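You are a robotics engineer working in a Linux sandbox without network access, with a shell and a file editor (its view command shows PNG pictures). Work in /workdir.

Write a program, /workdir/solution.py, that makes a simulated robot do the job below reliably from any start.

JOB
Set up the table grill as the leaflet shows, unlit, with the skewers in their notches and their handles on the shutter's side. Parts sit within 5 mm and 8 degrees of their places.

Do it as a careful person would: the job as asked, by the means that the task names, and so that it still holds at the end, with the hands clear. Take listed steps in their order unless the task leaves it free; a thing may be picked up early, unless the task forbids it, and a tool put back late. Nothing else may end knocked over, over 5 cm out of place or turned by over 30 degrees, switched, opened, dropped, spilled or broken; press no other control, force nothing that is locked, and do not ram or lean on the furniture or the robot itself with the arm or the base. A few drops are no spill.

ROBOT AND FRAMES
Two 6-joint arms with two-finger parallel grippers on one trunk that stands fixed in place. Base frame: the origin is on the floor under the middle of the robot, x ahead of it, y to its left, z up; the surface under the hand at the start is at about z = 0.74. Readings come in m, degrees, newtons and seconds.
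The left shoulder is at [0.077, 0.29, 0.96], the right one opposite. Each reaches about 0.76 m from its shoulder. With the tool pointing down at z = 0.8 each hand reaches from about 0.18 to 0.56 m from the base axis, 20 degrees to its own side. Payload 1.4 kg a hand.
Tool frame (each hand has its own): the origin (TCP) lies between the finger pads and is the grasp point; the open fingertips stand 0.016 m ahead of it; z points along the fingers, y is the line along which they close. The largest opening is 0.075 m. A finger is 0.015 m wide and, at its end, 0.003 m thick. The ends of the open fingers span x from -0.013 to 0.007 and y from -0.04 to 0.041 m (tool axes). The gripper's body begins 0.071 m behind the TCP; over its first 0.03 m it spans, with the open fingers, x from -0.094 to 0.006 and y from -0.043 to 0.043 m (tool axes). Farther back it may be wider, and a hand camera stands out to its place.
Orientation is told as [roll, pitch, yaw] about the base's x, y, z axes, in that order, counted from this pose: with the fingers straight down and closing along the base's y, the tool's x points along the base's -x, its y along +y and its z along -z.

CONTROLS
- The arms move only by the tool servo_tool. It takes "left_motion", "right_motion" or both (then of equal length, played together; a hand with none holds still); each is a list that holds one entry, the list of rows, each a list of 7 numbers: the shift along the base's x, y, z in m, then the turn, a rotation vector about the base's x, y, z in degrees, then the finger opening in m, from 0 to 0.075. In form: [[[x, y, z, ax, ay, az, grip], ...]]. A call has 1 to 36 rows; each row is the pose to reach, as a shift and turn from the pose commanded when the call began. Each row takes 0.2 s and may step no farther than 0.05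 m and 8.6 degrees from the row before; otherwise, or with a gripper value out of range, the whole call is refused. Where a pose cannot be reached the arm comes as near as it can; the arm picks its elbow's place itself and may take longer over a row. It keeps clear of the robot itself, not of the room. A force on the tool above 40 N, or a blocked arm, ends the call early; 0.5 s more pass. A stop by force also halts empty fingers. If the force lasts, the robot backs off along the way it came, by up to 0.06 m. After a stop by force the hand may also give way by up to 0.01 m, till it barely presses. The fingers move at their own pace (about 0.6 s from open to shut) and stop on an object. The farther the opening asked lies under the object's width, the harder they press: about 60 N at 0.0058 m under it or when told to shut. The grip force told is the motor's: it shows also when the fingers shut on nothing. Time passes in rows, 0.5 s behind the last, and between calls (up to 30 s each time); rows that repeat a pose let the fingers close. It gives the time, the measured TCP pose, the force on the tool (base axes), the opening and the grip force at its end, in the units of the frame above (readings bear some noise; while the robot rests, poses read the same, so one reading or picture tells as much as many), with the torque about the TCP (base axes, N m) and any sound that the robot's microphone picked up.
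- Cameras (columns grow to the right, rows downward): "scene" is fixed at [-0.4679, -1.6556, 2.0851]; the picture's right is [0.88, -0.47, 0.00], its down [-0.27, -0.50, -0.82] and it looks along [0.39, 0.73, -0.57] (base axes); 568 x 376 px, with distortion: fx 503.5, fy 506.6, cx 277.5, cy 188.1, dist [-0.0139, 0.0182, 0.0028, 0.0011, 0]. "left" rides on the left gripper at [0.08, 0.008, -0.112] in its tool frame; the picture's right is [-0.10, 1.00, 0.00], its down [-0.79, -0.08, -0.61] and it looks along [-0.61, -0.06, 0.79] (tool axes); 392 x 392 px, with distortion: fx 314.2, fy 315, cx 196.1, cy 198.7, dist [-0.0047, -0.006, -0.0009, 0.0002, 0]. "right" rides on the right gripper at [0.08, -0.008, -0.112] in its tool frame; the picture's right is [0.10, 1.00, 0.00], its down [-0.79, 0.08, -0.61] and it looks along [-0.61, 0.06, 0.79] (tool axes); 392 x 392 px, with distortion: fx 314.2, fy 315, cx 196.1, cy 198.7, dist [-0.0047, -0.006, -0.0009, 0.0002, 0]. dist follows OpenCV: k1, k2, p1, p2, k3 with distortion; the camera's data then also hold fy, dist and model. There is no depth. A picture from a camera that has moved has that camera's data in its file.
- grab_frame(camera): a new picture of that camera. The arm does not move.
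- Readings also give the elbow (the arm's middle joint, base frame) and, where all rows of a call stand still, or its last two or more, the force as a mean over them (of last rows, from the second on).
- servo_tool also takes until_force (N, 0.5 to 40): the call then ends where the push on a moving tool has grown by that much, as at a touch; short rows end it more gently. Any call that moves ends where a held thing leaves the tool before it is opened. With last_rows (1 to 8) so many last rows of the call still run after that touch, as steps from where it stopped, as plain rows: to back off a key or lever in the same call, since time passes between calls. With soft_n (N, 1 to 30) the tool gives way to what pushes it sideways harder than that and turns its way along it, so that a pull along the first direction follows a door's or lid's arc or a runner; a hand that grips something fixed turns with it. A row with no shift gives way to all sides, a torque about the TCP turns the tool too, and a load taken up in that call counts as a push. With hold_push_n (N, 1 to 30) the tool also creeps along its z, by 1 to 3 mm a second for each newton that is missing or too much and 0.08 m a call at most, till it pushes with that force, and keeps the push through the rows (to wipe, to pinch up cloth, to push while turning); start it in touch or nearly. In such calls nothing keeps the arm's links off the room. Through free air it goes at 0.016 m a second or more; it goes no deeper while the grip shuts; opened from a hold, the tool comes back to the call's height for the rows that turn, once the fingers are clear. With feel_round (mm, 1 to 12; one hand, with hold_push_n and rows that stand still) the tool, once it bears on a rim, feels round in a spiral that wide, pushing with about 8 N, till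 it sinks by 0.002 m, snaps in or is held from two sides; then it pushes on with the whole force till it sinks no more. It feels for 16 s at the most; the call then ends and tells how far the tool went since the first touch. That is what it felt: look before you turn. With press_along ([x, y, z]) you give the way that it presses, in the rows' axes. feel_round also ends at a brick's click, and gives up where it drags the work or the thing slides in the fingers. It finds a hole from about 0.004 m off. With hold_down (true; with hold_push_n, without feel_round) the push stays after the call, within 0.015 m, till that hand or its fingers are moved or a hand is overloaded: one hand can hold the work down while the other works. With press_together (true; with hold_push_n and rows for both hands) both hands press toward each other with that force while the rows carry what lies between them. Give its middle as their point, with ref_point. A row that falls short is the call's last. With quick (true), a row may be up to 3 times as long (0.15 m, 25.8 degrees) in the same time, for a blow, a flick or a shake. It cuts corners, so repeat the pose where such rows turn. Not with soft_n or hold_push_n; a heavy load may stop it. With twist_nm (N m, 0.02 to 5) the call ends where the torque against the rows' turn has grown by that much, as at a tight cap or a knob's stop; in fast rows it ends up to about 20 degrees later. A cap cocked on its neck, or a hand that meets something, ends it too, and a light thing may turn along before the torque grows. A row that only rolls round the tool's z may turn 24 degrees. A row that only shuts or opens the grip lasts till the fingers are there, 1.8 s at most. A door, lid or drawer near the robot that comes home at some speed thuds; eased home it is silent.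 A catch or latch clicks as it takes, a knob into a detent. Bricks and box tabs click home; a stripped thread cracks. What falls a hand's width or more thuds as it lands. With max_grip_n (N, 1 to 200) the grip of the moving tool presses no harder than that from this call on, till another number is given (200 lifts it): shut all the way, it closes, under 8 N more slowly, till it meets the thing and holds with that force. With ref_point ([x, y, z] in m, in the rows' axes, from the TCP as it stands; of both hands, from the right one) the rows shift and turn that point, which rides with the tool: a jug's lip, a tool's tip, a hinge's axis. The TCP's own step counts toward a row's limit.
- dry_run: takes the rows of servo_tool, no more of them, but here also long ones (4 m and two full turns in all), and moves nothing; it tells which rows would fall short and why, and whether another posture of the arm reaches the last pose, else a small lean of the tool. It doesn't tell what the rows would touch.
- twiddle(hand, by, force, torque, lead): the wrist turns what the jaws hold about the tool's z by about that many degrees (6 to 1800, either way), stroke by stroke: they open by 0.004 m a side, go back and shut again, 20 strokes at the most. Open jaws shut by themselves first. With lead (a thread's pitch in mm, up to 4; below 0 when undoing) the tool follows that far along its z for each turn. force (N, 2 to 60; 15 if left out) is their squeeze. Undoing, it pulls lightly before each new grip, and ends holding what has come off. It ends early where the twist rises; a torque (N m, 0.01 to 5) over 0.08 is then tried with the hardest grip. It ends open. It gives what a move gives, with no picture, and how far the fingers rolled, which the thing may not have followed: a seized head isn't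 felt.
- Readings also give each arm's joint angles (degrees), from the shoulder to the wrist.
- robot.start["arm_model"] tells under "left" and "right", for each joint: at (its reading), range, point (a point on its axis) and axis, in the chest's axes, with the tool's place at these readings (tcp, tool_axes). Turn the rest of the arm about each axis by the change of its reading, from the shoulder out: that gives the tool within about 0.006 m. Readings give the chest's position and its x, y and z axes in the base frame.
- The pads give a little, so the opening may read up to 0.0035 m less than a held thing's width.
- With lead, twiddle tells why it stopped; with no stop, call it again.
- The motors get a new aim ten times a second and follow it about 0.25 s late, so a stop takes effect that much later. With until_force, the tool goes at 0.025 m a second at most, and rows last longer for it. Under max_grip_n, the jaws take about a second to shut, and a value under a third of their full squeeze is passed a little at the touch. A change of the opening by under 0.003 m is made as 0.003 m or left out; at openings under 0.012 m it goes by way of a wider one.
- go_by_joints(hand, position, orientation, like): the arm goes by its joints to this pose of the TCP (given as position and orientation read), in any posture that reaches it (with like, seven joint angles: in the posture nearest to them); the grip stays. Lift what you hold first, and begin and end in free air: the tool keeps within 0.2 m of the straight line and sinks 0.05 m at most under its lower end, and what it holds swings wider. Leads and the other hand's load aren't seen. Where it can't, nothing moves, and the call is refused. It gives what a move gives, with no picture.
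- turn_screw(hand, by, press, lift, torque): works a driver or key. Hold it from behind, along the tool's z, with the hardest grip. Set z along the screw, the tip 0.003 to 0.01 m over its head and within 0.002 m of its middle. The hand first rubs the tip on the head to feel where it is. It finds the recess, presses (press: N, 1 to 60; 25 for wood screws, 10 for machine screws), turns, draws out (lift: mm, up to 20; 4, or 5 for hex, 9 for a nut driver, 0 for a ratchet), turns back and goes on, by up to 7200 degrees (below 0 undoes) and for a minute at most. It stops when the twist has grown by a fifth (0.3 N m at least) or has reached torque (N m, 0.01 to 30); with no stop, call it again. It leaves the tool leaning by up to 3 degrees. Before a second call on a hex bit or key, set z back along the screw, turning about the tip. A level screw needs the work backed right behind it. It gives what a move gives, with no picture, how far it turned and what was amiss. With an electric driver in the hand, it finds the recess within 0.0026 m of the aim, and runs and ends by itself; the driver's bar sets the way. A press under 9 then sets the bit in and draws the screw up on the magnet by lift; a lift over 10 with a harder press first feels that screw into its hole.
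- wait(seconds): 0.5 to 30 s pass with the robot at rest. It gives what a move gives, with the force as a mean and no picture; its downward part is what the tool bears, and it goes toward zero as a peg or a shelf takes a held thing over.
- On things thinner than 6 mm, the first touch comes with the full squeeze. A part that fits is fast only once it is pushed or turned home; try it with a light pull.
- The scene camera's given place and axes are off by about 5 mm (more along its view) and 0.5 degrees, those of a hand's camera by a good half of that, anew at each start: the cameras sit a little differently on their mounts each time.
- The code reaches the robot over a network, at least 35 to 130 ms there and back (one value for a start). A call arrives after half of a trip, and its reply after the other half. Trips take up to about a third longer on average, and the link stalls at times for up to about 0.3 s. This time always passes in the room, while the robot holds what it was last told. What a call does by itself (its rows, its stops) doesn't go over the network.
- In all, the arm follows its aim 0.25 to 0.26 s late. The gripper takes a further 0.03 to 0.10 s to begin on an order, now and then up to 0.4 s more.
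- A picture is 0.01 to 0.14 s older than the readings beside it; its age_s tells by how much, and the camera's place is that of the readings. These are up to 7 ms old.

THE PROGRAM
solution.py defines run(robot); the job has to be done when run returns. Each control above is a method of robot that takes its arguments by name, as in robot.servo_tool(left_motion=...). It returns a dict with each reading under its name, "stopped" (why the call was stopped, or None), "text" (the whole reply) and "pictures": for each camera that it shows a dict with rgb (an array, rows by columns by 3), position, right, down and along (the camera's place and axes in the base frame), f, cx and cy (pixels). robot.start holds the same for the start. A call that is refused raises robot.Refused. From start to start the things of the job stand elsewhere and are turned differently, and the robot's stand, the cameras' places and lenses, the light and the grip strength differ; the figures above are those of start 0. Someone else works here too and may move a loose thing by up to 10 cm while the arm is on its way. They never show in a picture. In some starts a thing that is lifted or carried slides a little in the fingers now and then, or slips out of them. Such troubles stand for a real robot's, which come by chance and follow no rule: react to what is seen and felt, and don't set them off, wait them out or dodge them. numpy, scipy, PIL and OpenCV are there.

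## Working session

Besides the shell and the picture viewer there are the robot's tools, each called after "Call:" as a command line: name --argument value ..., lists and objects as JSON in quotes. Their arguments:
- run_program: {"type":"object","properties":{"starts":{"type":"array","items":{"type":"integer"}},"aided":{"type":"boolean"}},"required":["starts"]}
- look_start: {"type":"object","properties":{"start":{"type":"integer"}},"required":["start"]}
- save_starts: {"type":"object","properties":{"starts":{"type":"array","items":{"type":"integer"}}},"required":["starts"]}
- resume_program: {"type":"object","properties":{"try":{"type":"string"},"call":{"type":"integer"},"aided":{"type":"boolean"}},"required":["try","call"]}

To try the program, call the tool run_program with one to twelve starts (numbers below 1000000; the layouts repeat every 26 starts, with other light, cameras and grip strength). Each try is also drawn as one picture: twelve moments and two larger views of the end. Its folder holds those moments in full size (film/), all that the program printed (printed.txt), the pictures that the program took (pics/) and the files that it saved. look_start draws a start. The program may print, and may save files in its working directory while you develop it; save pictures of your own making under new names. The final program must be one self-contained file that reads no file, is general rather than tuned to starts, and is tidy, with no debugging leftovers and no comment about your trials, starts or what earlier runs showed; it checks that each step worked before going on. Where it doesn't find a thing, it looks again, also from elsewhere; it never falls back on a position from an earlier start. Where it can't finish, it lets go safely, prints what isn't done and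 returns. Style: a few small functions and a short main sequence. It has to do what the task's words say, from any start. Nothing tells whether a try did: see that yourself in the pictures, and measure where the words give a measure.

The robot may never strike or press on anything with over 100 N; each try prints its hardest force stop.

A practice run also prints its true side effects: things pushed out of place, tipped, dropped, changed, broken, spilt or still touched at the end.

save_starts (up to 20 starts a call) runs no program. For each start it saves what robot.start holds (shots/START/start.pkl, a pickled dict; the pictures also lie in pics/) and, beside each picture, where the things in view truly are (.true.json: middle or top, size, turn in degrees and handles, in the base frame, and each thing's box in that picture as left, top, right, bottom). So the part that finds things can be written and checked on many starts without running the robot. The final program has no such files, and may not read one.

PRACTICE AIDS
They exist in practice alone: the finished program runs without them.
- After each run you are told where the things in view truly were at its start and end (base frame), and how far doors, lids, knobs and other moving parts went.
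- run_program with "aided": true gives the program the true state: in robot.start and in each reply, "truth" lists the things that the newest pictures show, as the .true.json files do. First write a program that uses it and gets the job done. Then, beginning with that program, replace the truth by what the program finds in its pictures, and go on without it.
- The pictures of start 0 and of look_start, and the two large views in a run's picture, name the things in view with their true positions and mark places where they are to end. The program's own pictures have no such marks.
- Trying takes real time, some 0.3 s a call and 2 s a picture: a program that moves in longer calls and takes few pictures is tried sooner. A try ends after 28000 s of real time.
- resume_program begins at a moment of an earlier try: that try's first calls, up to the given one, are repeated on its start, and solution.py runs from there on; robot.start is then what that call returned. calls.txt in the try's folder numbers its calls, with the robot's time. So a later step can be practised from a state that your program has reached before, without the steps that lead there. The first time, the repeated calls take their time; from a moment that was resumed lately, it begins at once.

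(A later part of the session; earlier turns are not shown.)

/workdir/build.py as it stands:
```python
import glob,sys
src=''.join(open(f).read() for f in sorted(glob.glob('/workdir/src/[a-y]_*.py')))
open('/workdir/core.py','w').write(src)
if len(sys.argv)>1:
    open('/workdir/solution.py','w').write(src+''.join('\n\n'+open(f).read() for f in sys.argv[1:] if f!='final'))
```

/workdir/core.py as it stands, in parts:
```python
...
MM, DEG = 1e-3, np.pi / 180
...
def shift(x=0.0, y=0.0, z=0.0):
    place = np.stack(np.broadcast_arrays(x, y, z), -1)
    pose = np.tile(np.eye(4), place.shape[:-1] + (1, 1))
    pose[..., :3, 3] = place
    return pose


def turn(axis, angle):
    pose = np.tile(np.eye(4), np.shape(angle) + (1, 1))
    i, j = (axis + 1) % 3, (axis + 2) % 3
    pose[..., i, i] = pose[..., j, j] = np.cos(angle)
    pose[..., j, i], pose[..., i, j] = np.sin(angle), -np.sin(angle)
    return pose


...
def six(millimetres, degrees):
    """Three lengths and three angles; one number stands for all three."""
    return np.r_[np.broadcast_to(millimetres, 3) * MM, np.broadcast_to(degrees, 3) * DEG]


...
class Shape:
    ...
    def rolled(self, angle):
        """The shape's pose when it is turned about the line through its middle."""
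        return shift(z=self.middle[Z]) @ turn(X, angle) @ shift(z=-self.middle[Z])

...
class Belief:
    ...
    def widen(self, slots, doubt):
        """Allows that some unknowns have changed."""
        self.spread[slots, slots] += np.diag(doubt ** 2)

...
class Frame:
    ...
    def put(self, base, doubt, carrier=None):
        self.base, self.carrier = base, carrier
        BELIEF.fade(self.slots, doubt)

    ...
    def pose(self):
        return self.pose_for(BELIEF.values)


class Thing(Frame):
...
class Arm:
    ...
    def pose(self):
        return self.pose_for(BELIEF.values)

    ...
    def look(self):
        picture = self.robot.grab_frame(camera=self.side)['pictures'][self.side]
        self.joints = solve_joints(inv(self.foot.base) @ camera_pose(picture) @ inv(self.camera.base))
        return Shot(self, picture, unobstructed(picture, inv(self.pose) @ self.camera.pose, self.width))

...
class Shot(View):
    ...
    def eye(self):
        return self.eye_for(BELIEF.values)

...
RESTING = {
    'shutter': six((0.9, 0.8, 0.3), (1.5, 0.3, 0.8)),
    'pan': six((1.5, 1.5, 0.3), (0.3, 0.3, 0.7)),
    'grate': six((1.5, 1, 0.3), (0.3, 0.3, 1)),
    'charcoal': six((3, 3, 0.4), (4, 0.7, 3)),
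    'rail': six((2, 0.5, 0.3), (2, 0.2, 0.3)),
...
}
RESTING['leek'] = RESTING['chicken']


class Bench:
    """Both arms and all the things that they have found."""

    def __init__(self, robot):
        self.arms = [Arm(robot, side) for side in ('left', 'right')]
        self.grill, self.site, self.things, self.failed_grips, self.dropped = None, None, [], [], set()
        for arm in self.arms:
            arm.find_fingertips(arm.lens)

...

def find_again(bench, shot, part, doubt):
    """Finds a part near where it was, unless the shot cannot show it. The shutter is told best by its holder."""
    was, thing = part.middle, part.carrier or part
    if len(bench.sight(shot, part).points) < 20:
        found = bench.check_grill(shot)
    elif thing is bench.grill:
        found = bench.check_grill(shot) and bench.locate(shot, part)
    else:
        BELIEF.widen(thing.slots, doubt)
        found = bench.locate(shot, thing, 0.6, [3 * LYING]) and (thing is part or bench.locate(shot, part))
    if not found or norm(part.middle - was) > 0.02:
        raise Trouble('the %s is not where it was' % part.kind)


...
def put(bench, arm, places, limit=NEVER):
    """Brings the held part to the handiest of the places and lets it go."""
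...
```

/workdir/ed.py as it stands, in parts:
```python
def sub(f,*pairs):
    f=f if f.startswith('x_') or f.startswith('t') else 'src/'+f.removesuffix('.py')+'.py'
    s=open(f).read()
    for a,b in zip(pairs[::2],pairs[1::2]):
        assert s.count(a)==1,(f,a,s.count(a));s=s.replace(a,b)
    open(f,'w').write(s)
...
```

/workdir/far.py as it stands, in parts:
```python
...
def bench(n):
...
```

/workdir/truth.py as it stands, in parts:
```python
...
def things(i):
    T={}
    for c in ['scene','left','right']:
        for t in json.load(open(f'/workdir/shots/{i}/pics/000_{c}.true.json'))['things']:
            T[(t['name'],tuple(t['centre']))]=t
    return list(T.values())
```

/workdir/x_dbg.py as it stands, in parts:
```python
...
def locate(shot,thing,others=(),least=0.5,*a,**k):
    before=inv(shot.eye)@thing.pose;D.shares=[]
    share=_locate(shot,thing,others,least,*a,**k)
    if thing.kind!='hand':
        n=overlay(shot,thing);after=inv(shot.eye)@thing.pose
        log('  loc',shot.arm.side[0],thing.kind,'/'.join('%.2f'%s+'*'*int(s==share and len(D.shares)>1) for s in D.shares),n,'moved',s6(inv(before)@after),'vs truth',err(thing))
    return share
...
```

```bash
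cd /workdir; cat src/i_slide.py src/j_main.py; cat x_dbg.py
```

```text
# ---------------------------------------------------------------- making room by sliding the grill

# Where the grill's walls may be pinched: along the front and at the ends.
PINCHES = shift(*np.array([(-80, 0, 80, -122, 122), (-58, -58, -58, 0, 0), [91] * 5]) * MM) @ turn(Z, np.r_[0, 0, 0, 90, 90] * DEG)
PINCH_OPENING = 32 * MM
FOOTING = 90 * MM  # how far from its middle the grill's weight rests, which tells how it turns as it is dragged


def hardship(bench, part, pose=None, grill=None, limit=35):
    """How hard a part will be to take when its turn comes, if need be with it or the grill at another pose."""
    trial, gone = copy(bench), list(GRIPS)[:None if part.kind in SKEWERS else list(GRIPS).index(part.kind) + 1]
    trial.things = [thing for thing in bench.things if thing.kind not in gone and not thing.carrier]
    trial.grill = bench.grill if grill is None else SimpleNamespace(pose=grill)
    picks = [pick_stop(trial, arm, part, part.pose if pose is None else pose) for arm in bench.arms]
    return np.clip(cheapest([[(pick,)] for pick in picks], limit)[0], 3, limit)


def slides(bench):
    """The free slides that leave the grill near its site: each an arm, its grasp, and the poses that the grill passes."""
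    others = [(thing.shape, thing.pose) for thing in bench.things if thing.carrier is not bench.grill]
    flip, tilt = combinations((0, np.pi), np.array((0, 10, 20, 30, 40)) * DEG)
    for pinch, heading, length in itertools.product(PINCHES, np.linspace(0, -np.pi, 7), (0.026, 0.041)):
        x, y = length * np.cos(heading), length * np.sin(heading)
        move = np.array([x, y, 0, 0, 0, (pinch[X, 3] * y - pinch[Y, 3] * x) / FOOTING ** 2])
        path = bench.grill.pose @ twist(np.linspace(0 * move, move, 5))
        total = untwist(inv(bench.site) @ path[-1])
        if norm(total[:2]) > 0.043 or abs(total[5]) > 22 * DEG or elbow_room(bench.grill.shape, path[1:], others).min() < 6 * MM:
            continue
        for arm, grasp in itertools.product(bench.arms, pinch @ turn(Z, flip) @ turn(Y, -tilt) @ DOWN @ shift(*-PAD)):
            way = path[0] @ grasp @ shift(z=-np.array([0, 0.02, BACK]))
            if arm.slack(np.vstack([way, path @ grasp])).min() > 4 * DEG and hand_room(
                    way, PINCH_OPENING, bench.obstacles(arm)).min() > 4 * MM:
                yield arm, grasp, path
                break


def slide(bench, arm, grasp, path):
    grill, lag = bench.grill, np.zeros(3)
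    arm.set_grip(PINCH_OPENING)
    bench.go(arm, arm.joints_for(grill.pose @ grasp @ shift(z=-BACK)))
    if not bench.check_grill(arm.look()) or max(arm.move(grill.pose @ grasp @ shift(z=-back)) for back in (0.015, 0)) > 8 * MM:
        raise Trouble('the fingers did not get round the wall of the grill')
    arm.set_grip(0, max_grip_n=200)
    start = (grill.pose @ grasp - arm.pose)[:3, 3]
    for _ in range(7):
        arm.move(shift(*lag - start) @ path[-1] @ grasp, pace=0.15, touch=True)
        short = ((path[-1] @ grasp - arm.pose)[:3, 3] - start) * (1, 1, 0)
        lag += short * min(1, 0.011 / norm(short))
        log('  slide short', short * 1000)
        if norm(short) < 3 * MM:
            break
    grill.put(shift(*-short) @ path[-1], LYING * (1, 1, 0.3, 0.3, 0.3, 1))
    arm.move(arm.pose)
    arm.set_grip(PINCH_OPENING)
    arm.move(arm.pose @ shift(z=-BACK))
    bench.find_grill()


def make_room(bench, parts):
    """Slides the grill a little if it bars the way to some of the parts."""
    def total(parts, grill):
        return sum(max(hardship(bench, part, grill=grill), 5) for part in parts)
    grill = bench.grill.pose
    parts = [part for part in parts if box_distance(apply(inv(grill), part.middle[None]), bench.grill.shape.bounds[None]) < 0.13]
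    barred = [part for part in parts if hardship(bench, part) > total([part], shift(x=9)) + 6]
    log('barred', len(barred))
    for choice in sorted(slides(bench), key=lambda choice: total(barred, choice[2][-1]))[:3] if barred else ():
        log('  after', s6(inv(grill) @ choice[2][-1]), total(parts, choice[2][-1]), total(parts, grill))
        if total(parts, choice[2][-1]) < total(parts, grill) - 5:
            return slide(bench, *choice)


# ---------------------------------------------------------------- raking in what lies out of reach

RUN_UP = 22 * MM
Pushes = namedtuple('Pushes', 'kind ends strokes poses costs')


def apart(shape, poses, goals):
    """How far a part's ends are, at each of the poses, from where they are at the nearest goal."""
    ends = np.outer((-0.35, 0.35), shape.size * (1, 0, 0))
    return norm(apply(poses, ends)[:, None] - apply(goals, ends), axis=-1).mean(-1).min(-1, initial=1)


def easy_poses(bench, part):
    """The nearest poses to which a part can slide and in which it is easy to take."""
    spots, holds, widths, costs, _ = grips(part.kind)
    (x, y, yaw), plain = RNG.uniform(-1, 1, (3, 500000)), (costs < 5) & (holds[:, X, Z] > 0.5)
    poses, rows = shift(0.1 * x - 0.05, 0.33 * y ** 3) @ part.pose @ turn(Z, yaw * np.pi / 2), RNG.choice(np.flatnonzero(plain), len(x))
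    tools, obstacles = shift(z=5 * MM) @ poses @ (spots @ holds)[rows], bench.obstacles(bench.arms[0], part)
    good = np.flatnonzero(np.max([arm.slack(tools) for arm in bench.arms], 0) > 2 * DEG)
    for share in np.linspace(1, 0.2, 9):
        middles = part.middle + share * (poses[good] - part.pose)[:, None, :3, 3] + (0, 0, MM)
        good = good[clearance(middles, 0.0, obstacles) > 11 * MM]
    poses = np.vstack([poses[some[(elbow_room(part.shape, poses[some], obstacles) > -MM) & (
        hand_room(tools[some], widths[rows[some]] + 8 * MM, obstacles) > 2 * MM)]] for some in np.array_split(good, 20)])
    poses = poses[np.argsort(apart(part.shape, poses, part.pose[None]))[:80]]
    poses = np.array(list(itertools.islice((pose for pose in poses if hardship(bench, part, pose, limit=5.5) < 5.5), 8)))
    return poses if part.kind in SKEWERS else np.vstack([poses, poses @ turn(Z, np.pi)])


def pushes(bench, part, goals):
    """The pushes that do most to make a part easy to take: where each ends, its way, the part's pose then, and a cost.

    Flat parts are pushed by their handles. At the swirl's distance from the middle, a push turns as much as it shifts.
    """
    body, height, swirl = (part.shape.bounds, 7 * MM, 22 * MM) if part.kind in ROUND else (part.shape.boxes[1], 14 * MM, 45 * MM)
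    (low, high), side = body[X], body[Y, 1]
    spots = [(low, 0, 0), (high, 0, np.pi)] + [(x, sign * side, -sign * np.pi / 2) for sign in (-1, 1)
                                               for x in np.array((-30, -16, -7, 0, 7, 16, 30)) * MM if abs(x) < 0.8 * high]
    spot, slant, length = combinations(range(len(spots)), (-0.4, 0, 0.4), (0.015, 0.03, 0.05))
    x, y, heading = np.array(spots)[spot].T + np.outer((0, 0, 1), slant)
    ways, lever = np.c_[np.cos(heading), np.sin(heading), 0 * x], x * np.sin(heading) - y * np.cos(heading)
    travel = length / (1 + (lever / swirl) ** 2)
    poses = part.pose @ twist(np.c_[ways * travel[:, None], 0 * x, 0 * x, travel * lever / swirl ** 2])
    gains = (apart(part.shape, part.pose[None], goals) - apart(part.shape, poses, goals)) * (1 - abs(slant) / 2)
    gains *= elbow_room(part.shape, poses, bench.obstacles(bench.arms[0], part)) > -3 * MM
    best = np.argsort(-gains)[:min(np.sum(gains > 0), 24)]
    ends = apply(part.pose, np.c_[x, y, 0 * x + height] + ways * length[:, None])
    strokes = ways @ part.pose[:3, :3].T * (length + RUN_UP)[:, None]
    return Pushes(part.kind, ends[best], strokes[best], poses[best], 3 * np.log(gains.max() / gains[best]))


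def rake_stop(bench, arm, stick, choice):
    """Ways to make one of the pushes with an end of the stick, which is a rail or a skewer."""
    (low, high), edge = stick.shape.bounds[X], stick.shape.boxes[0, Z, 0]
    tips = np.array([shift(-high, 0, -edge), turn(Z, np.pi) @ shift(-low, 0, -edge)])
    which, above, swing, slope, roll, tip = combinations(
        np.arange(len(choice.ends)), (0, 6), range(-90, 91, 15), (12, 25, 42, 60), range(-50, 51, 25), (0, 1))
    ends, backs = choice.ends[which] + np.outer(above, (0, 0, MM)), -choice.strokes[which]
    heading = np.arctan2(*(ends - arm.foot.base[:3, 3])[:, 1::-1].T) + swing * DEG
    poses = shift(*ends.T) @ turn(Z, heading) @ turn(Y, slope * DEG) @ turn(X, roll * DEG) @ tips[tip]
    good = np.arange(len(poses))
    for share in (1, 0.5, 0):
        obstacles = [(shape, pose) for shape, pose in bench.obstacles(arm, stick) if share == 1 or shape is not SHAPES[choice.kind]]
        good = good[elbow_room(stick.shape, shift(*share * backs[good].T) @ poses[good], obstacles) > 4 * MM]
    costs = choice.costs[which] + (roll / 35) ** 2 + above / 3
    stop = load_stop(bench, arm, stick, poses[0], poses[good], backs[good], 0 * good, costs[good])
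    stop.outcomes = choice.poses[which[good]]
    return stop


def rake(bench, part):
    """Draws a part to where it can be taken, if there is a way to: with a rail or, once they bear skewers, a skewer."""
    def plan():
        picks = [pick_stop(bench, arm, stick, stick.pose) for stick in sticks for arm in bench.arms]
        return cheapest([[(pick, ends[pick.arm])] for pick in picks])[1:]
    kinds = SKEWERS if any(thing.carrier for thing in bench.things if thing.kind in SKEWERS) else ['rail']
    sticks = [thing for thing in bench.things if thing.kind in kinds and thing is not part]
    try:
        goals = easy_poses(bench, part)
        log("RAKE goals", *map(s6, goals[:8:3]))
        ends = {arm: rake_stop(bench, arm, sticks[0], pushes(bench, part, goals)) for arm in bench.arms}
        plan()
    except SETBACKS:
        log('RAKE impossible')
        return
    pick, end, grip = pick_up(bench, plan)
    log('RAKE', part.kind, s6(part.pose), pick.arm.side, pick.least[grip], end.least[grip], s6(inv(pick.part.pose) @ pick.arm.pose))
    for _ in range(12):
        stroke(bench, pick.arm, part, goals)
        if hardship(bench, part, limit=8) < 8:
            break
    empty_hands(bench)


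def stroke(bench, arm, part, goals):
    """One push with the rake, and a look at where the part has got to."""
    def plan():
        _, (stop,), _ = cheapest([[(rake_stop(bench, arm, arm.held, choice),)]])
        tool, back, _ = stop.best(0)
        return shift(*back) @ tool, tool, stop.outcomes[stop.costs[0].argmin()]
    choice, over = pushes(bench, part, goals), shift(z=0.04)
    bench.go(arm, arm.joints_for(over @ plan()[0]))
    look_with_load(bench, arm.look())
    start, end, outcome = plan()
    bench.go(arm, arm.joints_for(over @ start))
    arm.move(start)
    arm.move(end, pace=0.15)
    log('  pushed', (end - start)[:3, 3] * 1000, 'to', s6(outcome), 'rail', arm.held.pose[:3, X] * 100)
    arm.move(over @ shift(*0.2 * (start - end)[:3, 3]) @ end)
    part.put(outcome, LYING)
    shot = bench.look_at(arm, part, (0.2, 0.5))
    bench.check_grill(shot)
    found = np.array([pose for _, pose, _ in detect([shot], bench.site, [part.kind] * 4, bench.screens())])
    part.put(found[norm(found[:, :3, 3] - outcome[:3, 3], axis=1).argmin()], LYING)
    find_again(bench, shot, part, LYING / 8)


# ---------------------------------------------------------------- the job

def pending(bench):
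    return [(kind, place) for kind, place in STEPS
            if not any(part.inspected and seated(part, [(kind, place)]) for part in bench.things if part.kind == kind)]


def bring_within_reach(bench, kind):
    """Eases the way to the parts, mostly while that is simple: before the rails are in."""
    lying = [thing for thing in bench.things if not thing.carrier]
    if sum(thing.kind == 'rail' for thing in lying) == 2:
        make_room(bench, [part for part in lying if part.kind == kind or kind == 'charcoal' and part.kind in ('rail', *SKEWERS)])
    wanted, limit = [part for part in lying if part.kind in (SKEWERS if kind == 'rail' else [kind])], 25 if kind in SKEWERS else 10
    far = [part for part in wanted if hardship(bench, part, limit=limit) == limit]
    for part in far if kind == 'rail' else far[:far == wanted]:
        rake(bench, part)


def advance(bench, steps):
    """Carries one part to the place of the first of these steps, or to where it can be gripped better."""
    kind, place = steps[0]
    parts = [part for part in bench.things if part.kind == kind and not seated(part)]
    astray = [part for part in parts if part.carrier is bench.grill]
    if not parts:
        raise Trouble('no %s was found' % kind)
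    if kind != 'shutter' and not astray:
        bring_within_reach(bench, kind)
        if len(pending(bench)) > len(steps):
            return  # the rake came out of the grill, and goes back first
    for part in astray:
        part.corrections += 1
    pick, end, grip = pick_up(bench, lambda: plan_carry(bench, astray or parts, bench.grill.pose @ place))
    put(bench, pick.arm, end.pose[None], end.least[grip] + 9)
    log('PLACED', kind, s6(inv(end.pose) @ pick.part.pose), seated(pick.part))


def back_off(bench):
    """Takes the hands up and out of whatever they have met, and notes what has slipped out of them."""
    for arm in bench.arms:
        if arm.held:
            arm.note(arm.robot.wait(seconds=1.5))
            if arm.width < 2.5 * MM:
                bench.things.remove(arm.held)
                bench.dropped.add(arm.held.kind)
                arm.held = None
        if arm.grip == 0 and not arm.held:
            arm.set_grip(arm.width + 8 * MM)
        if arm.pose[Z, 3] < TABLE + 0.13:
            arm.move(lifted(arm.pose, arm.held.pose) if arm.held else arm.pose @ shift(z=-0.04))


def empty_hands(bench):
    for arm in bench.arms:
        if arm.held:
            put(bench, arm, np.vstack([free_spots(bench, arm.held, 60), arm.held.origin[None]]))
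        if hand_room(arm.pose[None], OPEN, bench.obstacles(arm))[0] < 5 * MM:
            bench.go(arm, PARKED)
        arm.set_grip(OPEN)


def take_stock(bench):
    """Frees the hands and finds everything afresh."""
    back_off(bench)
    bench.find_grill()
    empty_hands(bench)
    for part in [part for part in bench.things if part.carrier is bench.grill and not (part.inspected and seated(part))]:
        with suppress(Trouble):
            inspect(bench, bench.nearest_arm(part), part)
    bench.find_things()
    for kind, place in pending(bench)[:1]:
        if sum(thing.kind == kind for thing in bench.things) < KIT.count(kind):
            search_grill(bench, kind, place)


def finish(bench):
    """Lets go of everything and takes the hands clear."""
    with suppress(*SETBACKS):
        back_off(bench)
        empty_hands(bench)
    for arm in sorted(bench.arms, key=lambda arm: -norm(arm.joints - PARKED)):
        with suppress(*SETBACKS):
            if arm.held:
                bench.go(arm, arm.joints_for(shift(z=0.04) @ arm.held.origin @ inv(arm.held.pose) @ arm.pose))
                arm.send(np.eye(4), shift(z=np.arange(-1, -11, -1) * 5 * MM), until_force=15)
        with suppress(*SETBACKS):
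            arm.held = None
            arm.set_grip(max(arm.grip, arm.width + 8 * MM))
            bench.go(arm, PARKED)


def run(robot):
    bench, tries, in_doubt = Bench(robot), Counter(), True
    while (steps := pending(bench)) and tries[len(steps)] < 16:
        tries[len(steps)] += 1
        try:
            if in_doubt:
                take_stock(bench)
            else:
                advance(bench, steps)
            in_doubt = False
        except SETBACKS as trouble:
            print('Setback:', trouble)
            in_doubt = True
    finish(bench)
    print('Not in place: ' + ', '.join(kind for kind, _ in pending(bench)) if pending(bench) else 'The grill is set up.')
# ---- debugging harness (not part of the final program)
import pickle,time,os,traceback,sys
from PIL import Image,ImageDraw
np.set_printoptions(precision=1,suppress=True,linewidth=200)
KIND={'ash pan':'pan','fire grate':'grate','charcoal stick':'charcoal','vent shutter':'shutter','skewer rail':'rail','chicken skewer':'chicken','leek skewer':'leek','clay table grill':'grill','shutter holder':'holder','skewer platter':'platter'}
class D: n=0;truth=[];bench=None;t0=time.time();c0=time.process_time();f=None;last=None;rec=[]
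def log(*a):
    D.f=D.f or open('log.txt','w');print('[%d]'%D.n,*a,file=D.f,flush=True)
class Spy:
    def __init__(s,r):s.r=r;s.start=r.start;s.Refused=r.Refused
    def __getattr__(s,k):
        def f(**a):
            r=getattr(s.r,k)(**a);D.n+=1;D.last=r
            D.rec.append((a,{q:v for q,v in r.items() if q not in('pictures','text')}))
            if k=='grab_frame':
                D.truth=r.get('truth',[])
                for t in D.truth:
                    if KIND.get(t['name'])=='grill':D.G=shift(*t['centre'])@turn(Z,t['yaw']*DEG)@shift(0,5.45*MM,-.05)
            if r.get('stopped'):log('STOPPED',r['stopped'])
            for l in r.get('text','').split('\n'):
                if any(w in l for w in('sound','thud','click','heard')):log('TEXT',l[:200])
            return r
        return f
D.G=None
def s6(T):v=untwist(T)/six(1,1);return '(%.1f %.1f %.1f|%.1f %.1f %.1f)'%tuple(v)
def overlay(shot,thing):
    if not hasattr(shot,'im'):shot.im=Image.fromarray(shot.picture['rgb']).resize((784,784),Image.BICUBIC);shot.n=D.n
    b=D.bench;s=shot.sight(thing,[b.grill]+b.things if b and b.grill else []);px=project(shot.picture,apply(s.pose,s.points))
    d=ImageDraw.Draw(shot.im)
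    for u,v in px*2+0.5:d.rectangle((u-.5,v-.5,u+.5,v+.5),fill=(0,255,0) if thing.kind!='grill' else (255,0,255))
    os.makedirs('ov',exist_ok=True);shot.im.save('ov/%03d.jpg'%shot.n,quality=88)
    return len(px)
def true_of(th):
    """the nearest true thing of that kind: its middle in the true grill's frame, and its record"""
    b=D.bench
    if D.G is None or not b.grill:return None
    m=apply(inv(b.grill.pose),th.middle[None])[0]
    tr=[(apply(inv(D.G),np.array([t['centre']]))[0],t) for t in D.truth if KIND.get(t['name'])==th.kind]
    return min(tr,key=lambda p:norm(p[0]-m)) if tr else None
def err(th):
    t=true_of(th)
    if t is None:return ''
    if th.kind=='grill':return (th.pose-D.G)[:3,3]*1000
    return '%s tilt %d'%((apply(inv(D.bench.grill.pose),th.middle[None])[0]-t[0])*1000,t[1]['tilt'])
def off_place(p,t):
    k=KIND[t['name']];d,pl=min(((p-apply(pl,SHAPES[k].middle[None])[0],pl) for kk,pl in STEPS if kk==k),key=lambda d:norm(d[0]))
    if k=='grate':d=d+pl[:3,3]*(1.5/57.5,0,0)
    return d*1000,(t['yaw']-np.arctan2(D.G[Y,X],D.G[X,X])/DEG+90)%180-90,t['tilt']
def truly(th):
    t=true_of(th)
    return '' if t is None else 'TRUE %s yaw %.0f tilt %.0f'%off_place(*t)
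_fit=fit
def fit(*a):
    r=_fit(*a);D.shares.append(r[2]);return r
D.shares=[]
_locate=Shot.locate
def locate(shot,thing,others=(),least=0.5,*a,**k):
    before=inv(shot.eye)@thing.pose;D.shares=[]
    share=_locate(shot,thing,others,least,*a,**k)
    if thing.kind!='hand':
        n=overlay(shot,thing);after=inv(shot.eye)@thing.pose
        log('  loc',shot.arm.side[0],thing.kind,'/'.join('%.2f'%s+'*'*int(s==share and len(D.shares)>1) for s in D.shares),n,'moved',s6(inv(before)@after),'vs truth',err(thing))
    return share
Shot.locate=locate
_fwl=fit_with_leeway
def fit_with_leeway(sights,*a):
    D.shares=[];D.sights=sights;return _fwl(sights,*a)
_inspect=inspect
def inspect(bench,arm,part):
    try:_inspect(bench,arm,part)
    finally:
        for s in D.sights:
            if s.shape is part.shape:overlay(s.view,part)
        log('  inspected',part.kind,'/'.join('%.2f'%s for s in D.shares),'err',err(part),truly(part))
_let_go=let_go
def let_go(bench,arm,place,opening,rise):
    part=arm.held;log('  before release',truly(part))
    if D.G is not None and part.kind=='charcoal':
        arm.set_grip(opening);arm.robot.grab_frame(camera=arm.side);log('  opened',truly(part))
    return _let_go(bench,arm,place,opening,rise)
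def verdict(robot):
    """true offsets of what shows at the end"""
    seen={}
    for c in('scene','left','right'):
        robot.grab_frame(camera=c)
        for t in D.truth:seen[t['name'],tuple(t['centre'])]=t
    out=[]
    for t in seen.values():
        if KIND.get(t['name']) in dict(STEPS):
            d,yaw,tilt=off_place(apply(inv(D.G),np.array([t['centre']]))[0],t);log('END',KIND[t['name']],d,'yaw %.0f tilt %.0f'%(yaw,tilt))
            out.append('%s %.1f'%(KIND[t['name']][:4],norm(d))+(' %d/%d'%(yaw,tilt) if max(abs(yaw),tilt)>4 else ''))
    print(len(out),'seen;',', '.join(sorted(o for o in out if float(o.split()[1])>3 or '/' in o)))
def traced(owner,name,after=None):
    f=getattr(owner,name) if owner else globals()[name]
    def g(*a,**k):
        t=time.process_time()
        try:r=f(*a,**k)
        except Trouble as e:
            if not getattr(e,'told',0):log('TROUBLE in',name,':',e);e.told=1
            raise
        if after:after(r,time.process_time()-t,*a,**k)
        return r
    if owner:setattr(owner,name,g)
    else:globals()[name]=g
traced(Arm,'move',lambda r,t,arm,*a,**k:log('  move miss(base)',(arm.pose-a[-1])[:3,3]*1000,'rot',untwist(inv(a[-1])@arm.pose)[3:]/DEG,'F',arm.force))
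traced(Arm,'set_grip',lambda r,t,arm,w,**k:log('  grip %.1f -> %.1f'%(w*1000,arm.width*1000)))
traced(Bench,'go',lambda r,t,b,arm,j:log('  go',arm.side[0],j/DEG,'miss',(arm.joints-j)/DEG,'%.1fs'%t))
traced(None,'cheapest',lambda r,t,*a,**k:log('  cheapest %.1f %.1fs'%(r[0],t)))
traced(Bench,'find_things',lambda r,t,b:log('things',Counter(t.kind for t in b.things),'%.0fs'%t))
_init=Bench.__init__
def init(b,robot):D.bench=b;_init(b,robot)
Bench.__init__=init
_stroke=stroke
def stroke(bench,arm,part,goals):
    _stroke(bench,arm,part,goals);log('  pushed ->',s6(part.pose),'err',err(part),'rail',s6(inv(arm.pose)@arm.held.pose))
def checkpoint(extra=None):
    b=D.bench;rs=[a.robot for a in b.arms]
    for a in b.arms:a.robot=None
    ids={id(o):i for i,o in enumerate(b.arms+[b.grill]+b.things)}
    def fr(f):return (f.slots,f.base,ids.get(id(f.carrier)))
    st=dict(site=b.site,n=D.n,v=BELIEF.values,s=BELIEF.spread,rng=RNG.bit_generator.state,extra=extra,things=[(t.kind,fr(t)) for t in [b.grill]+b.things],
        arms=[dict(camera=fr(a.camera),held=ids.get(id(a.held)),**{k:getattr(a,k) for k in('joints','grip','width','reading','lens')}) for a in b.arms])
    os.makedirs('ck',exist_ok=True);pickle.dump(st,open('ck/%d.pkl'%D.n,'wb'))
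    for a,r in zip(b.arms,rs):a.robot=r
    log('CHECKPOINT',extra,'cpu %.0f wall %.0f'%(time.process_time()-D.c0,time.time()-D.t0))
def restore(st,robot):
    b=Bench.__new__(Bench);D.bench=b;D.n=st['n']
    if robot is not None:robot.start=dict(robot.start,pictures={s:a['lens'] for s,a in zip(('left','right'),st['arms'])})
    b.arms=[Arm(robot,s) for s in('left','right')];b.failed_grips=[];b.dropped=set();b.site=st.get('site')
    T=[Thing(k,np.eye(4),LYING) for k,_ in st['things']];b.grill,b.things=T[0],T[1:];objs=b.arms+T
    def fr(f,v):f.slots,f.base,f.carrier=v[0],v[1],None if v[2] is None else objs[v[2]]
    for t,(_,v) in zip(T,st['things']):fr(t,v);t.inspected=True
    for a,s in zip(b.arms,st['arms']):
        fr(a.camera,s['camera']);a.held=None if s['held'] is None else objs[s['held']]
        for k in('joints','grip','width','reading','lens'):setattr(a,k,s[k])
    BELIEF.values,BELIEF.spread=st['v'],st['s'];RNG.bit_generator.state=st['rng']
    return b
```

```bash
cd /workdir; tail -40 x_dbg.py | cut -c1-260; echo ------; cat x_tow.py; echo ------; cat t16.py; echo -----; cat rk1.py; cat ed.py
```

```text
        except Trouble as e:
            if not getattr(e,'told',0):log('TROUBLE in',name,':',e);e.told=1
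            raise
        if after:after(r,time.process_time()-t,*a,**k)
        return r
    if owner:setattr(owner,name,g)
    else:globals()[name]=g
traced(Arm,'move',lambda r,t,arm,*a,**k:log('  move miss(base)',(arm.pose-a[-1])[:3,3]*1000,'rot',untwist(inv(a[-1])@arm.pose)[3:]/DEG,'F',arm.force))
traced(Arm,'set_grip',lambda r,t,arm,w,**k:log('  grip %.1f -> %.1f'%(w*1000,arm.width*1000)))
traced(Bench,'go',lambda r,t,b,arm,j:log('  go',arm.side[0],j/DEG,'miss',(arm.joints-j)/DEG,'%.1fs'%t))
traced(None,'cheapest',lambda r,t,*a,**k:log('  cheapest %.1f %.1fs'%(r[0],t)))
traced(Bench,'find_things',lambda r,t,b:log('things',Counter(t.kind for t in b.things),'%.0fs'%t))
_init=Bench.__init__
def init(b,robot):D.bench=b;_init(b,robot)
Bench.__init__=init
_stroke=stroke
def stroke(bench,arm,part,goals):
    _stroke(bench,arm,part,goals);log('  pushed ->',s6(part.pose),'err',err(part),'rail',s6(inv(arm.pose)@arm.held.pose))
def checkpoint(extra=None):
    b=D.bench;rs=[a.robot for a in b.arms]
    for a in b.arms:a.robot=None
    ids={id(o):i for i,o in enumerate(b.arms+[b.grill]+b.things)}
    def fr(f):return (f.slots,f.base,ids.get(id(f.carrier)))
    st=dict(site=b.site,n=D.n,v=BELIEF.values,s=BELIEF.spread,rng=RNG.bit_generator.state,extra=extra,things=[(t.kind,fr(t)) for t in [b.grill]+b.things],
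        arms=[dict(camera=fr(a.camera),held=ids.get(id(a.held)),**{k:getattr(a,k) for k in('joints','grip','width','reading','lens')}) for a in b.arms])
    os.makedirs('ck',exist_ok=True);pickle.dump(st,open('ck/%d.pkl'%D.n,'wb'))
    for a,r in zip(b.arms,rs):a.robot=r
    log('CHECKPOINT',extra,'cpu %.0f wall %.0f'%(time.process_time()-D.c0,time.time()-D.t0))
def restore(st,robot):
    b=Bench.__new__(Bench);D.bench=b;D.n=st['n']
    if robot is not None:robot.start=dict(robot.start,pictures={s:a['lens'] for s,a in zip(('left','right'),st['arms'])})
    b.arms=[Arm(robot,s) for s in('left','right')];b.failed_grips=[];b.dropped=set();b.site=st.get('site')
    T=[Thing(k,np.eye(4),LYING) for k,_ in st['things']];b.grill,b.things=T[0],T[1:];objs=b.arms+T
    def fr(f,v):f.slots,f.base,f.carrier=v[0],v[1],None if v[2] is None else objs[v[2]]
    for t,(_,v) in zip(T,st['things']):fr(t,v);t.inspected=True
    for a,s in zip(b.arms,st['arms']):
        fr(a.camera,s['camera']);a.held=None if s['held'] is None else objs[s['held']]
        for k in('joints','grip','width','reading','lens'):setattr(a,k,s[k])
    BELIEF.values,BELIEF.spread=st['v'],st['s'];RNG.bit_generator.state=st['rng']
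    return b
------
def grip_test(bench,arm,part,x,z,w,lean,skew,squeeze):
    tilt,flip=combinations(np.arange(-20,50,5),(0,180))
    H=shift(x*MM,0,z*MM)@turn(Z,(flip+skew)*DEG)@turn(X,lean*DEG*np.cos(flip*DEG))@turn(Y,-tilt*DEG)@DOWN@shift(*-PAD);op=(w/np.cos(skew*DEG)+9+.4*abs(skew))*MM
    tools=part.pose@H;dn=np.array([5.5*MM,op/2+2.5*MM,TIP])*abs(tools[:,Z,:3]);rise=(part.pose[Z,3]+4*MM-tools[:,Z,3]+dn.sum(-1)).clip(0,5*MM);tools=shift(z=rise)@tools
    ok=np.flatnonzero((arm.slack(tools)>0)&(hand_room(tools,op,bench.obstacles(arm,part))>0.5*MM))
    if not len(ok):print('  no way',part.kind,x,lean);return
    i=ok[abs(tilt[ok]).argmin()];g=inv(part.pose)@tools[i]
    arm.set_grip(op);bench.go(arm,arm.joints_for(part.pose@g@shift(z=-BACK)));find_again(bench,arm.look(),part,LYING/2)
    arm.move(part.pose@g@shift(z=-.025));find_again(bench,arm.look(),part,LYING/5)
    arm.move(part.pose@g@shift(z=-.008));m=arm.move(part.pose@g);t0=arm.pose
    arm.set_grip(0,max_grip_n=squeeze);w1=arm.width;arm.look();a=true_of(part)[1]
    arm.move(shift(z=.03)@t0);arm.robot.wait(seconds=3);arm.look();b=true_of(part)[1]
    arm.move(shift(z=.002)@t0);arm.set_grip(op);arm.move(arm.pose@shift(z=-.05));shot=arm.look();c=true_of(part)[1]
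    print(' ',part.kind,'x',x,'lean',lean,'skew',skew,'tilt',tilt[i],'rise %.1f miss %.1f w %.1f'%(rise[i]*1000,m*1000,w1*1000),'|',' '.join('z%.0f y%.0f t%d'%(t['centre'][2]*1000-740,t['yaw'],t['tilt']) for t in(a,b,c)))
    t=c;T=shift(t['centre'][0],t['centre'][1],t['foot_top_z'][0])@turn(Z,t['yaw']*DEG+90*DEG)@shift(0.017)
    P=bench.grill.pose@inv(D.G)@T;part.put(shift(*P[:2,3],part.pose[Z,3])@turn(Z,np.arctan2(P[1,0],P[0,0])),LYING)
def slide_test(bench,arm,end,d):
    grill=bench.grill;tilt,flip=combinations(np.arange(-20,50,5),(0,180))
    tools=grill.pose@shift(end*.122,0,.091)@turn(Z,(90+flip)*DEG)@turn(Y,-tilt*DEG)@DOWN@shift(*-PAD)
    ok=np.flatnonzero((arm.slack(tools)>3*DEG)&(hand_room(tools,.032,bench.obstacles(arm))>3*MM));i=ok[abs(tilt[ok]).argmin()];g=inv(grill.pose)@tools[i]
    arm.set_grip(.032);bench.go(arm,arm.joints_for(grill.pose@g@shift(z=-BACK)));bench.check_grill(arm.look());G0=D.G
    arm.move(grill.pose@g@shift(z=-.01));arm.move(grill.pose@g);arm.set_grip(0,max_grip_n=200);f0=arm.force
    d=np.array(d)*MM;w=end*.122*d[1]/(.09**2+.122**2);new=grill.pose@shift(d[0],d[1]-w*end*.122)@turn(Z,w);target=new@g;lag=np.zeros(3)
    for _ in range(3):
        arm.move(shift(*lag)@target,pace=.15,touch=True);lag+=(target-arm.pose)[:3,3]*(1,1,0);arm.look();print('   lag',lag*1000,'F',arm.force-f0,s6(inv(G0)@D.G),true_of(grill)[1]['tilt'])
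    arm.move(arm.pose);arm.set_grip(.032);arm.move(shift(z=.05)@arm.pose);arm.look();print('  planned',s6(inv(grill.pose)@new),'true',s6(inv(G0)@D.G))
    grill.put(grill.pose@inv(G0)@D.G,LYING);bench.find_grill()
def run(robot):
    robot=Spy(robot);bench=Bench(robot)
    bench.find_grill();bench.find_things();checkpoint()
    def near(p):return min(bench.arms,key=lambda a:norm(p.middle-a.foot.base[:3,3]))
    def inward(p):return -np.sign(p.pose[:2,1]@(near(p).foot.base[:2,3]-p.middle[:2]))
    s=min((t for t in bench.things if t.kind in SKEWERS and t.pose[Z,3]<TABLE+.002),key=lambda p:-abs(apply(inv(bench.grill.pose),p.middle[None])[0,0]));i=inward(s)
    for t in[(0,11.5,28,24*i,0,10),(0,11.5,28,32*i,0,10),(-85,10.5,9,32*i,0,10),(0,11.5,28,24*i,20,10),(54,10.5,3.5,40*i,0,10)]:
        try:grip_test(bench,near(s),s,*t)
        except Trouble as e:print('  trouble',e);back_off(bench)
    try:
        slide_test(bench,bench.arms[0],-1,(15,-25));slide_test(bench,bench.arms[0],-1,(-15,25))
    except Trouble as e:print('  trouble',e);back_off(bench)
    for a in bench.arms:bench.go(a,PARKED)
------
# offline run with a perfect robot and the true layout
import sys,os,time
os.makedirs('/tmp/fake',exist_ok=True)
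exec(open('/workdir/core.py').read());exec(open('/workdir/x_dbg.py').read())
import core,t14,ds
from cam import start
class Fake:
    class Refused(Exception):pass
    def __init__(s,n):
        s.start=start(n);s.r={k:v for k,v in s.start.items()};s.width=0.01
    def grab_frame(s,camera):
        a=next(a for a in D.bench.arms if a.side==camera);c=a.reading@a.camera.base
        return dict(pictures={camera:dict(s.start['pictures'][camera],position=c[:3,3],right=c[:3,0],down=c[:3,1],along=c[:3,2])})
    def servo_tool(s,**k):
        for side in('left','right'):
            if side+'_motion' in k:
                rows=np.array(k[side+'_motion'][0]);d=np.diff(np.vstack([0*rows[0],rows]),axis=0)
                assert len(rows)<=36 and norm(d[:,:3],axis=1).max()<=.05
                R=Rotation.from_rotvec(np.vstack([[0,0,0],rows[:,3:6]]),degrees=True);assert (R[1:]*R[:-1].inv()).magnitude().max()<8.6*DEG
                s.r[side+'_position']=s.r[side+'_position']+rows[-1,:3]
                s.r[side+'_orientation']=(R[-1]*Rotation.from_euler('xyz',s.r[side+'_orientation'],degrees=True)).as_euler('xyz',degrees=True)
                s.r[side+'_gripper_width']=max(rows[-1,6],s.width)
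        return dict(s.r,stopped=None)
Shot.locate=lambda *a,**k:1.0
fit_with_leeway=lambda s,sp,*l:(setattr(D,'sights',[]),(np.zeros(6),sp,1.0,0))[1]
_take=take
def take(bench,pick,grip):
    R.width=grips(pick.part.kind)[2][grip];out.append('%s %s%.1f'%(pick.part.kind[:3],pick.arm.side[0],pick.least[grip]));return _take(bench,pick,grip)
_ch=cheapest
def cheapest(plans,*a):
    r=_ch(plans,*a);D.cost=r[0];return r
_pc=plan_carry
def plan_carry(*a):
    r=_pc(*a);out.append('|%.1f'%D.cost);return r
def layout(n):
    return pickle.load(open('/workdir/layouts.pkl','rb'))[n]
if __name__=='__main__':
  for n in map(int,sys.argv[1:]):
    os.chdir('/workdir');R=Fake(n);BELIEF.__init__();T,leaf=layout(n);b=Bench(Spy(R));out=[];t0=time.time();os.chdir('/tmp/fake')
    for k,p in T:
        t=Thing(k,p,LYING)
        if k=='grill':b.grill=t
        else:b.things.append(t)
    b.site=b.grill.pose;b.things.append(Thing('leaflet',b.grill.pose@shift(*leaf)@turn(X,-30*DEG),LYING))
    for _ in range(24):
        if not pending(b):break
        kind,place=pending(b)[0]
        try:advance(b,pending(b))
        except Trouble as e:
            part=next((a.held for a in b.arms if a.held),None) or [t for t in b.things if t.kind==kind and not seated(t)][0]
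            out.append('[%s %.2f %.2f]'%(e,*part.middle[:2]));part.put(place,LYING,b.grill)
            for a in b.arms:a.held=None
    import resource;print(n,round(time.time()-t0),'%dMB'%(resource.getrusage(0).ru_maxrss/1000),' '.join(out),flush=True)
-----
import sys
exec(open('/workdir/far.py').read().split("if __name__=='__main__':\n  for n in range")[0])
def log(*a):
    if a[0][:4]=='RAKE' or a[0]=='  pushed':print('  ',*a,flush=True)
def detect(shots,site,wanted,screens):return [(0,D.part.pose,1)]
_rake=rake
def rake(b,p):D.part=p;_rake(b,p)
for n in map(int,sys.argv[1:]):
    out=[];b=bench(n);t=time.time()
    for kind,gone in(('charcoal',('pan','grate','shutter')),('rail',('charcoal',))):
      b.things=[t for t in b.things if t.kind not in gone and not(t.kind=='charcoal' and t.middle[0]<.72)]
      for _ in range(3):
        try:bring_within_reach(b,kind);break
        except SETBACKS as e:print(e);empty_hands(b)
    print(n,out,time.time()-t)
def sub(f,*pairs):
    f=f if f.startswith('x_') or f.startswith('t') else 'src/'+f.removesuffix('.py')+'.py'
    s=open(f).read()
    for a,b in zip(pairs[::2],pairs[1::2]):
        assert s.count(a)==1,(f,a,s.count(a));s=s.replace(a,b)
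    open(f,'w').write(s)
def cut(f,a,b,new):
    f=f if f.startswith('x_') or f.startswith('t') else 'src/'+f.removesuffix('.py')+'.py'
    s=open(f).read();assert s.count(a)==1,(f,a,s.count(a));i=s.index(a);j=s.index(b,i+1) if b else len(s)
    open(f,'w').write(s[:i]+new+s[j:])
```

```bash
cd /workdir; cat x_main.py; wc x_main.py; tail -30 solution.py | cut -c1-200; ls runs | tail -12; ls runs/024_start94 | head -20
```

```text
_run,_advance=run,advance
def advance(bench,steps):
    checkpoint(len(steps));D.carries=getattr(D,'carries',0)+1;_advance(bench,steps)
_print=print
def print(*a,**k):
    if a and a[0]=='Setback:':
        e=a[1];log('FAILED',e);_print(D.n,str(e)[:60])
        if not isinstance(e,Trouble):log(traceback.format_exc())
        D.noway=getattr(D,'noway',0)+('no way to handle' in str(e))
        if D.noway>=2:raise KeyError('gave up')
    else:_print(*a,**k)
def run(robot):
    robot=Spy(robot)
    try:
        try:_run(robot)
        except KeyError as e:
            if 'gave up' not in str(e):raise
            finish(D.bench)
        print('left',len(pending(D.bench)),'carries',D.carries)
        if D.G is not None:verdict(robot)
    except Exception:
        log(traceback.format_exc());print(traceback.format_exc().splitlines()[-1])
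    pickle.dump(D.rec,open('rec.pkl','wb'))
 23  52 887 x_main.py
    for a,s in zip(b.arms,st['arms']):
        fr(a.camera,s['camera']);a.held=None if s['held'] is None else objs[s['held']]
        for k in('joints','grip','width','reading','lens'):setattr(a,k,s[k])
    BELIEF.values,BELIEF.spread=st['v'],st['s'];RNG.bit_generator.state=st['rng']
    return b


_run,_advance=run,advance
def advance(bench,steps):
    checkpoint(len(steps));D.carries=getattr(D,'carries',0)+1;_advance(bench,steps)
_print=print
def print(*a,**k):
    if a and a[0]=='Setback:':
        e=a[1];log('FAILED',e);_print(D.n,str(e)[:60])
        if not isinstance(e,Trouble):log(traceback.format_exc())
        D.noway=getattr(D,'noway',0)+('no way to handle' in str(e))
        if D.noway>=2:raise KeyError('gave up')
    else:_print(*a,**k)
def run(robot):
    robot=Spy(robot)
    try:
        try:_run(robot)
        except KeyError as e:
            if 'gave up' not in str(e):raise
            finish(D.bench)
        print('left',len(pending(D.bench)),'carries',D.carries)
        if D.G is not None:verdict(robot)
    except Exception:
        log(traceback.format_exc());print(traceback.format_exc().splitlines()[-1])
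    pickle.dump(D.rec,open('rec.pkl','wb'))
023_start79
023_start81
023_start83
023_start87
023_start89
023_start91
024_start101
024_start102
024_start115
024_start86
024_start93
024_start94
calls.txt
ck
film
film.png
log.txt
ov
pics
printed.txt
rec.pkl
solution.py
```

```bash
cd /workdir; grep -n "LYING" src/*.py | cut -c1-190
```

```text
src/f_bench.py:7:LYING = six((5, 5, 0.3), (0.3, 0.3, 5))  # the doubt about a thing on the table whose place is known roughly
src/f_bench.py:91:        return count < 60 or self.locate(shot, self.grill, 0.6, [LYING] * (count > 200)) or count < 200
src/f_bench.py:96:        if self.grill and any(self.locate(self.look_at(arm, self.grill, (0.25, 0.45)), self.grill, 0.68, [LYING]) for _ in range(2)):
src/f_bench.py:99:        grill = known or Thing('grill', np.eye(4), LYING)
src/f_bench.py:178:            self.things.append(Thing(kind, pose @ turn(X, -30 * DEG * (kind == 'leaflet')), LYING))
src/h_hand.py:64:        found = bench.locate(shot, thing, 0.6, [3 * LYING]) and (thing is part or bench.locate(shot, part))
src/h_hand.py:71:    arm, part, doubt = pick.arm, pick.part, LYING / 2
src/h_hand.py:77:        doubt = LYING / 8
src/h_hand.py:85:            bench.locate(shot, other, 0.7, [LYING])
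src/h_hand.py:99:            find_again(bench, arm.look(), part, LYING / 8)
src/h_hand.py:109:        part.put(shift(z=3.5 * MM) @ part.pose @ part.shape.rolled(90 * DEG), LYING)
src/h_hand.py:237:        part.put(bench.grill.pose @ place, LYING)
src/h_hand.py:290:        bench.things.append(Thing(kind, inv(bench.grill.pose) @ pose, LYING, bench.grill))
src/i_slide.py:54:    grill.put(shift(*-short) @ path[-1], LYING * (1, 1, 0.3, 0.3, 0.3, 1))
src/i_slide.py:184:    part.put(outcome, LYING)
src/i_slide.py:188:    part.put(found[norm(found[:, :3, 3] - outcome[:3, 3], axis=1).argmin()], LYING)
src/i_slide.py:189:    find_again(bench, shot, part, LYING / 8)
```

```bash
cd /workdir; cp -r src /tmp/src_025a; cat > /tmp/e.py <<'EOF'
from ed import *
sub('f_bench',
"""LYING = six((5, 5, 0.3), (0.3, 0.3, 5))  # the doubt about a thing on the table whose place is known roughly
""","",
"""RESTING['leek'] = RESTING['chicken']
""","""RESTING['leek'] = RESTING['chicken']


def lying(pose):
    \"\"\"The doubt, in its own axes, about a thing that rests on something level and whose pose is known roughly.\"\"\"
    up = pose[Z, :3] ** 2
    return six(5 - 4.7 * up, 0.3 + 4.7 * up)


LYING = lying(np.eye(4))
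""",
"self.things.append(Thing(kind, pose @ turn(X, -30 * DEG * (kind == 'leaflet')), LYING))",
"self.things.append(Thing(kind, pose @ turn(X, -30 * DEG * (kind == 'leaflet')), lying(pose)))")
sub('h_hand',
"def find_again(bench, shot, part, doubt):","def find_again(bench, shot, part, doubt=1 / 8):",
"BELIEF.widen(thing.slots, doubt)\n        found = bench.locate(shot, thing, 0.6, [3 * LYING])","BELIEF.widen(thing.slots, doubt * lying(thing.pose))\n        found = bench.locate(shot, thing, 0.6, [3 * lying(thing.pose)])",
"pick.arm, pick.part, LYING / 2","pick.arm, pick.part, 1 / 2",
"doubt = LYING / 8","doubt = 1 / 8",
"bench.locate(shot, other, 0.7, [LYING])","bench.locate(shot, other, 0.7, [lying(other.pose)])",
"find_again(bench, arm.look(), part, LYING / 8)","find_again(bench, arm.look(), part)",
"part.put(shift(z=3.5 * MM) @ part.pose @ part.shape.rolled(90 * DEG), LYING)","pose = shift(z=3.5 * MM) @ part.pose @ part.shape.rolled(90 * DEG)\n        part.put(pose, lying(pose))")
sub('i_slide',"find_again(bench, shot, part, LYING / 8)","find_again(bench, shot, part)")
EOF
PYTHONPATH=. python /tmp/e.py; python build.py x_dbg.py x_main.py; sed -i 's/def detect(shots,site,wanted,screens)/def detect(shots,site,wanted,screens,*a)/' rk1.py; export OMP_NUM_THREADS=1; (timeout 500 python t16.py 0 3 > /tmp/o1 2>&1 &  timeout 500 python rk1.py 16 23 8 > /tmp/o2 2>&1; wait); tail -20 /tmp/o1 /tmp/o2 | cut -c1-250
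```

```text
tail: option used in invalid context -- 2
```

```bash
cd /workdir; for f in /tmp/o1 /tmp/o2; do tail -n 30 $f | cut -c1-250; done
```

```text
0 90 314MB |1.7 shu l0.0 |0.3 pan r0.2 |1.1 gra r1.1 |0.1 gra r0.0 |2.7 cha l2.5 |1.5 cha r0.6 |3.2 cha r1.3 |7.8 cha r5.2 |0.8 rai l0.1 |0.2 rai l0.0 |0.6 chi l0.6 |0.0 lee l0.0 |3.1 chi l2.9 |0.4 lee l0.4 |4.2 chi l3.1
3 82 314MB |1.7 shu l0.0 |1.1 pan r1.1 |1.3 gra r1.3 |0.1 gra r0.0 |3.0 cha r0.7 |1.8 cha r0.7 |3.2 cha l1.3 |1.8 cha r0.8 |0.9 rai r0.3 |0.4 rai r0.0 |0.3 chi l0.3 |0.5 lee l0.5 |0.8 chi l0.5 |12.0 lee l7.2 |0.2 lee r0.2 |6.5 chi l4.5
   RAKE charcoal (751.0 72.0 740.0|0.0 0.0 142.0) left 0.0 2.0408163 (-21.5 0.0 29.0|-0.0 180.0 -0.0)
     pushed [18.734 69.52   0.   ] to (763.9 120.0 740.0|0.0 0.0 151.3) rail [-13.314 -48.195  86.603]
     pushed [ 7.25  71.634  0.   ] to (769.0 169.5 740.0|0.0 0.0 160.6) rail [ -9.987 -48.992  86.603]
     pushed [-4.424 71.864  0.   ] to (766.0 217.1 740.0|0.0 0.0 133.1) rail [-19.133 -46.195  86.603]
zero-size array to reduction operation minimum which has no identity
   RAKE goals (753.7 245.8 740.0|0.0 0.0 140.7) (749.5 256.6 740.0|0.0 0.0 135.6) (750.6 257.3 740.0|0.0 0.0 138.5)
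   RAKE leek (784.3 257.3 740.0|0.0 0.0 106.0) left 0.0625 3.3534067 (20.6 0.0 28.9|-0.0 170.0 0.0)
     pushed [-40.458 -32.667   0.   ] to (772.7 247.9 740.0|0.0 0.0 145.1) rail [ -2.029 -49.959  86.603]
16 ['rai l0.0', 'rai l0.1'] 174.38445234298706
   RAKE goals (707.4 -89.6 740.0|0.0 0.0 66.9) (712.5 -95.0 740.0|0.0 0.0 63.0) (690.5 -84.7 740.0|0.0 0.0 30.8)
   RAKE charcoal (763.0 41.0 740.0|0.0 0.0 73.0) left 0.78125 3.6022835 (-27.1 0.0 27.8|175.7 -0.0 39.0)
     pushed [-15.203 -49.728   0.   ] to (754.2 12.3 740.0|0.0 0.0 73.0) rail [ 18.212 -96.104 -20.791]
     pushed [-21.051 -68.854   0.   ] to (739.6 -35.5 740.0|0.0 0.0 73.0) rail [ 10.923 -89.97  -42.262]
     pushed [-21.051 -68.854   0.   ] to (725.0 -83.3 740.0|0.0 0.0 73.0) rail [  5.007 -90.492 -42.262]
     pushed [-10.818 -35.383   0.   ] to (720.6 -97.7 740.0|0.0 0.0 73.0) rail [  3.251 -90.572 -42.262]
     pushed [-55.221  46.202   0.   ] to (702.1 -82.2 740.0|0.0 0.0 7.9) rail [ 95.483  21.228 -20.791]
no way to handle the rail
   RAKE goals (699.3 -85.2 740.0|0.0 0.0 12.7) (706.5 -85.8 740.0|0.0 0.0 20.6) (708.4 -80.2 740.0|0.0 0.0 20.0)
   RAKE charcoal (702.1 -82.2 740.0|0.0 0.0 7.9) right 0.390625 6.031368 (26.2 0.0 28.2|-175.7 0.0 39.0)
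     pushed [35.741 -9.57   0.   ] to (711.3 -84.6 740.0|0.0 0.0 26.7) rail [-97.61   -6.326  20.791]
   RAKE goals (747.7 256.5 740.0|0.0 0.0 137.6) (748.2 289.4 740.0|0.0 0.0 132.2) (740.4 257.3 740.0|0.0 0.0 164.4)
   RAKE leek (769.0 257.3 740.0|0.0 0.0 107.0) left 1.0 0.5102041 (-28.7 0.0 26.7|0.0 140.0 -0.0)
     pushed [-49.728 -15.203   0.   ] to (750.3 251.5 740.0|0.0 0.0 144.2) rail [ 65.884 -72.298 -20.791]
23 ['rai l0.8', 'rai r0.4', 'rai l1.0'] 217.18130826950073
   RAKE goals (754.4 186.7 740.0|-0.0 -0.0 -170.0) (757.5 310.3 740.0|0.0 0.0 -12.4) (765.9 329.0 740.0|0.0 0.0 -17.7)
   RAKE chicken (752.7 141.2 740.0|0.0 0.0 -81.0) left 0.47569445 2.0408163 (23.5 0.0 28.9|0.0 -175.0 -0.0)
no free way for the left arm
   RAKE goals (752.3 275.3 740.0|0.0 0.0 -15.7) (756.4 294.6 740.0|0.0 0.0 -0.7) (770.6 307.0 740.0|0.0 0.0 -8.9)
   RAKE chicken (752.7 141.2 740.0|0.0 0.0 -81.0) left 0.765625 0.5187486 (-27.9 0.0 27.3|-0.0 145.0 -0.0)
     pushed [-11.263  71.114   0.   ] to (744.8 190.6 740.0|0.0 0.0 -81.0) rail [ 70.245 -68.069 -20.791]
```

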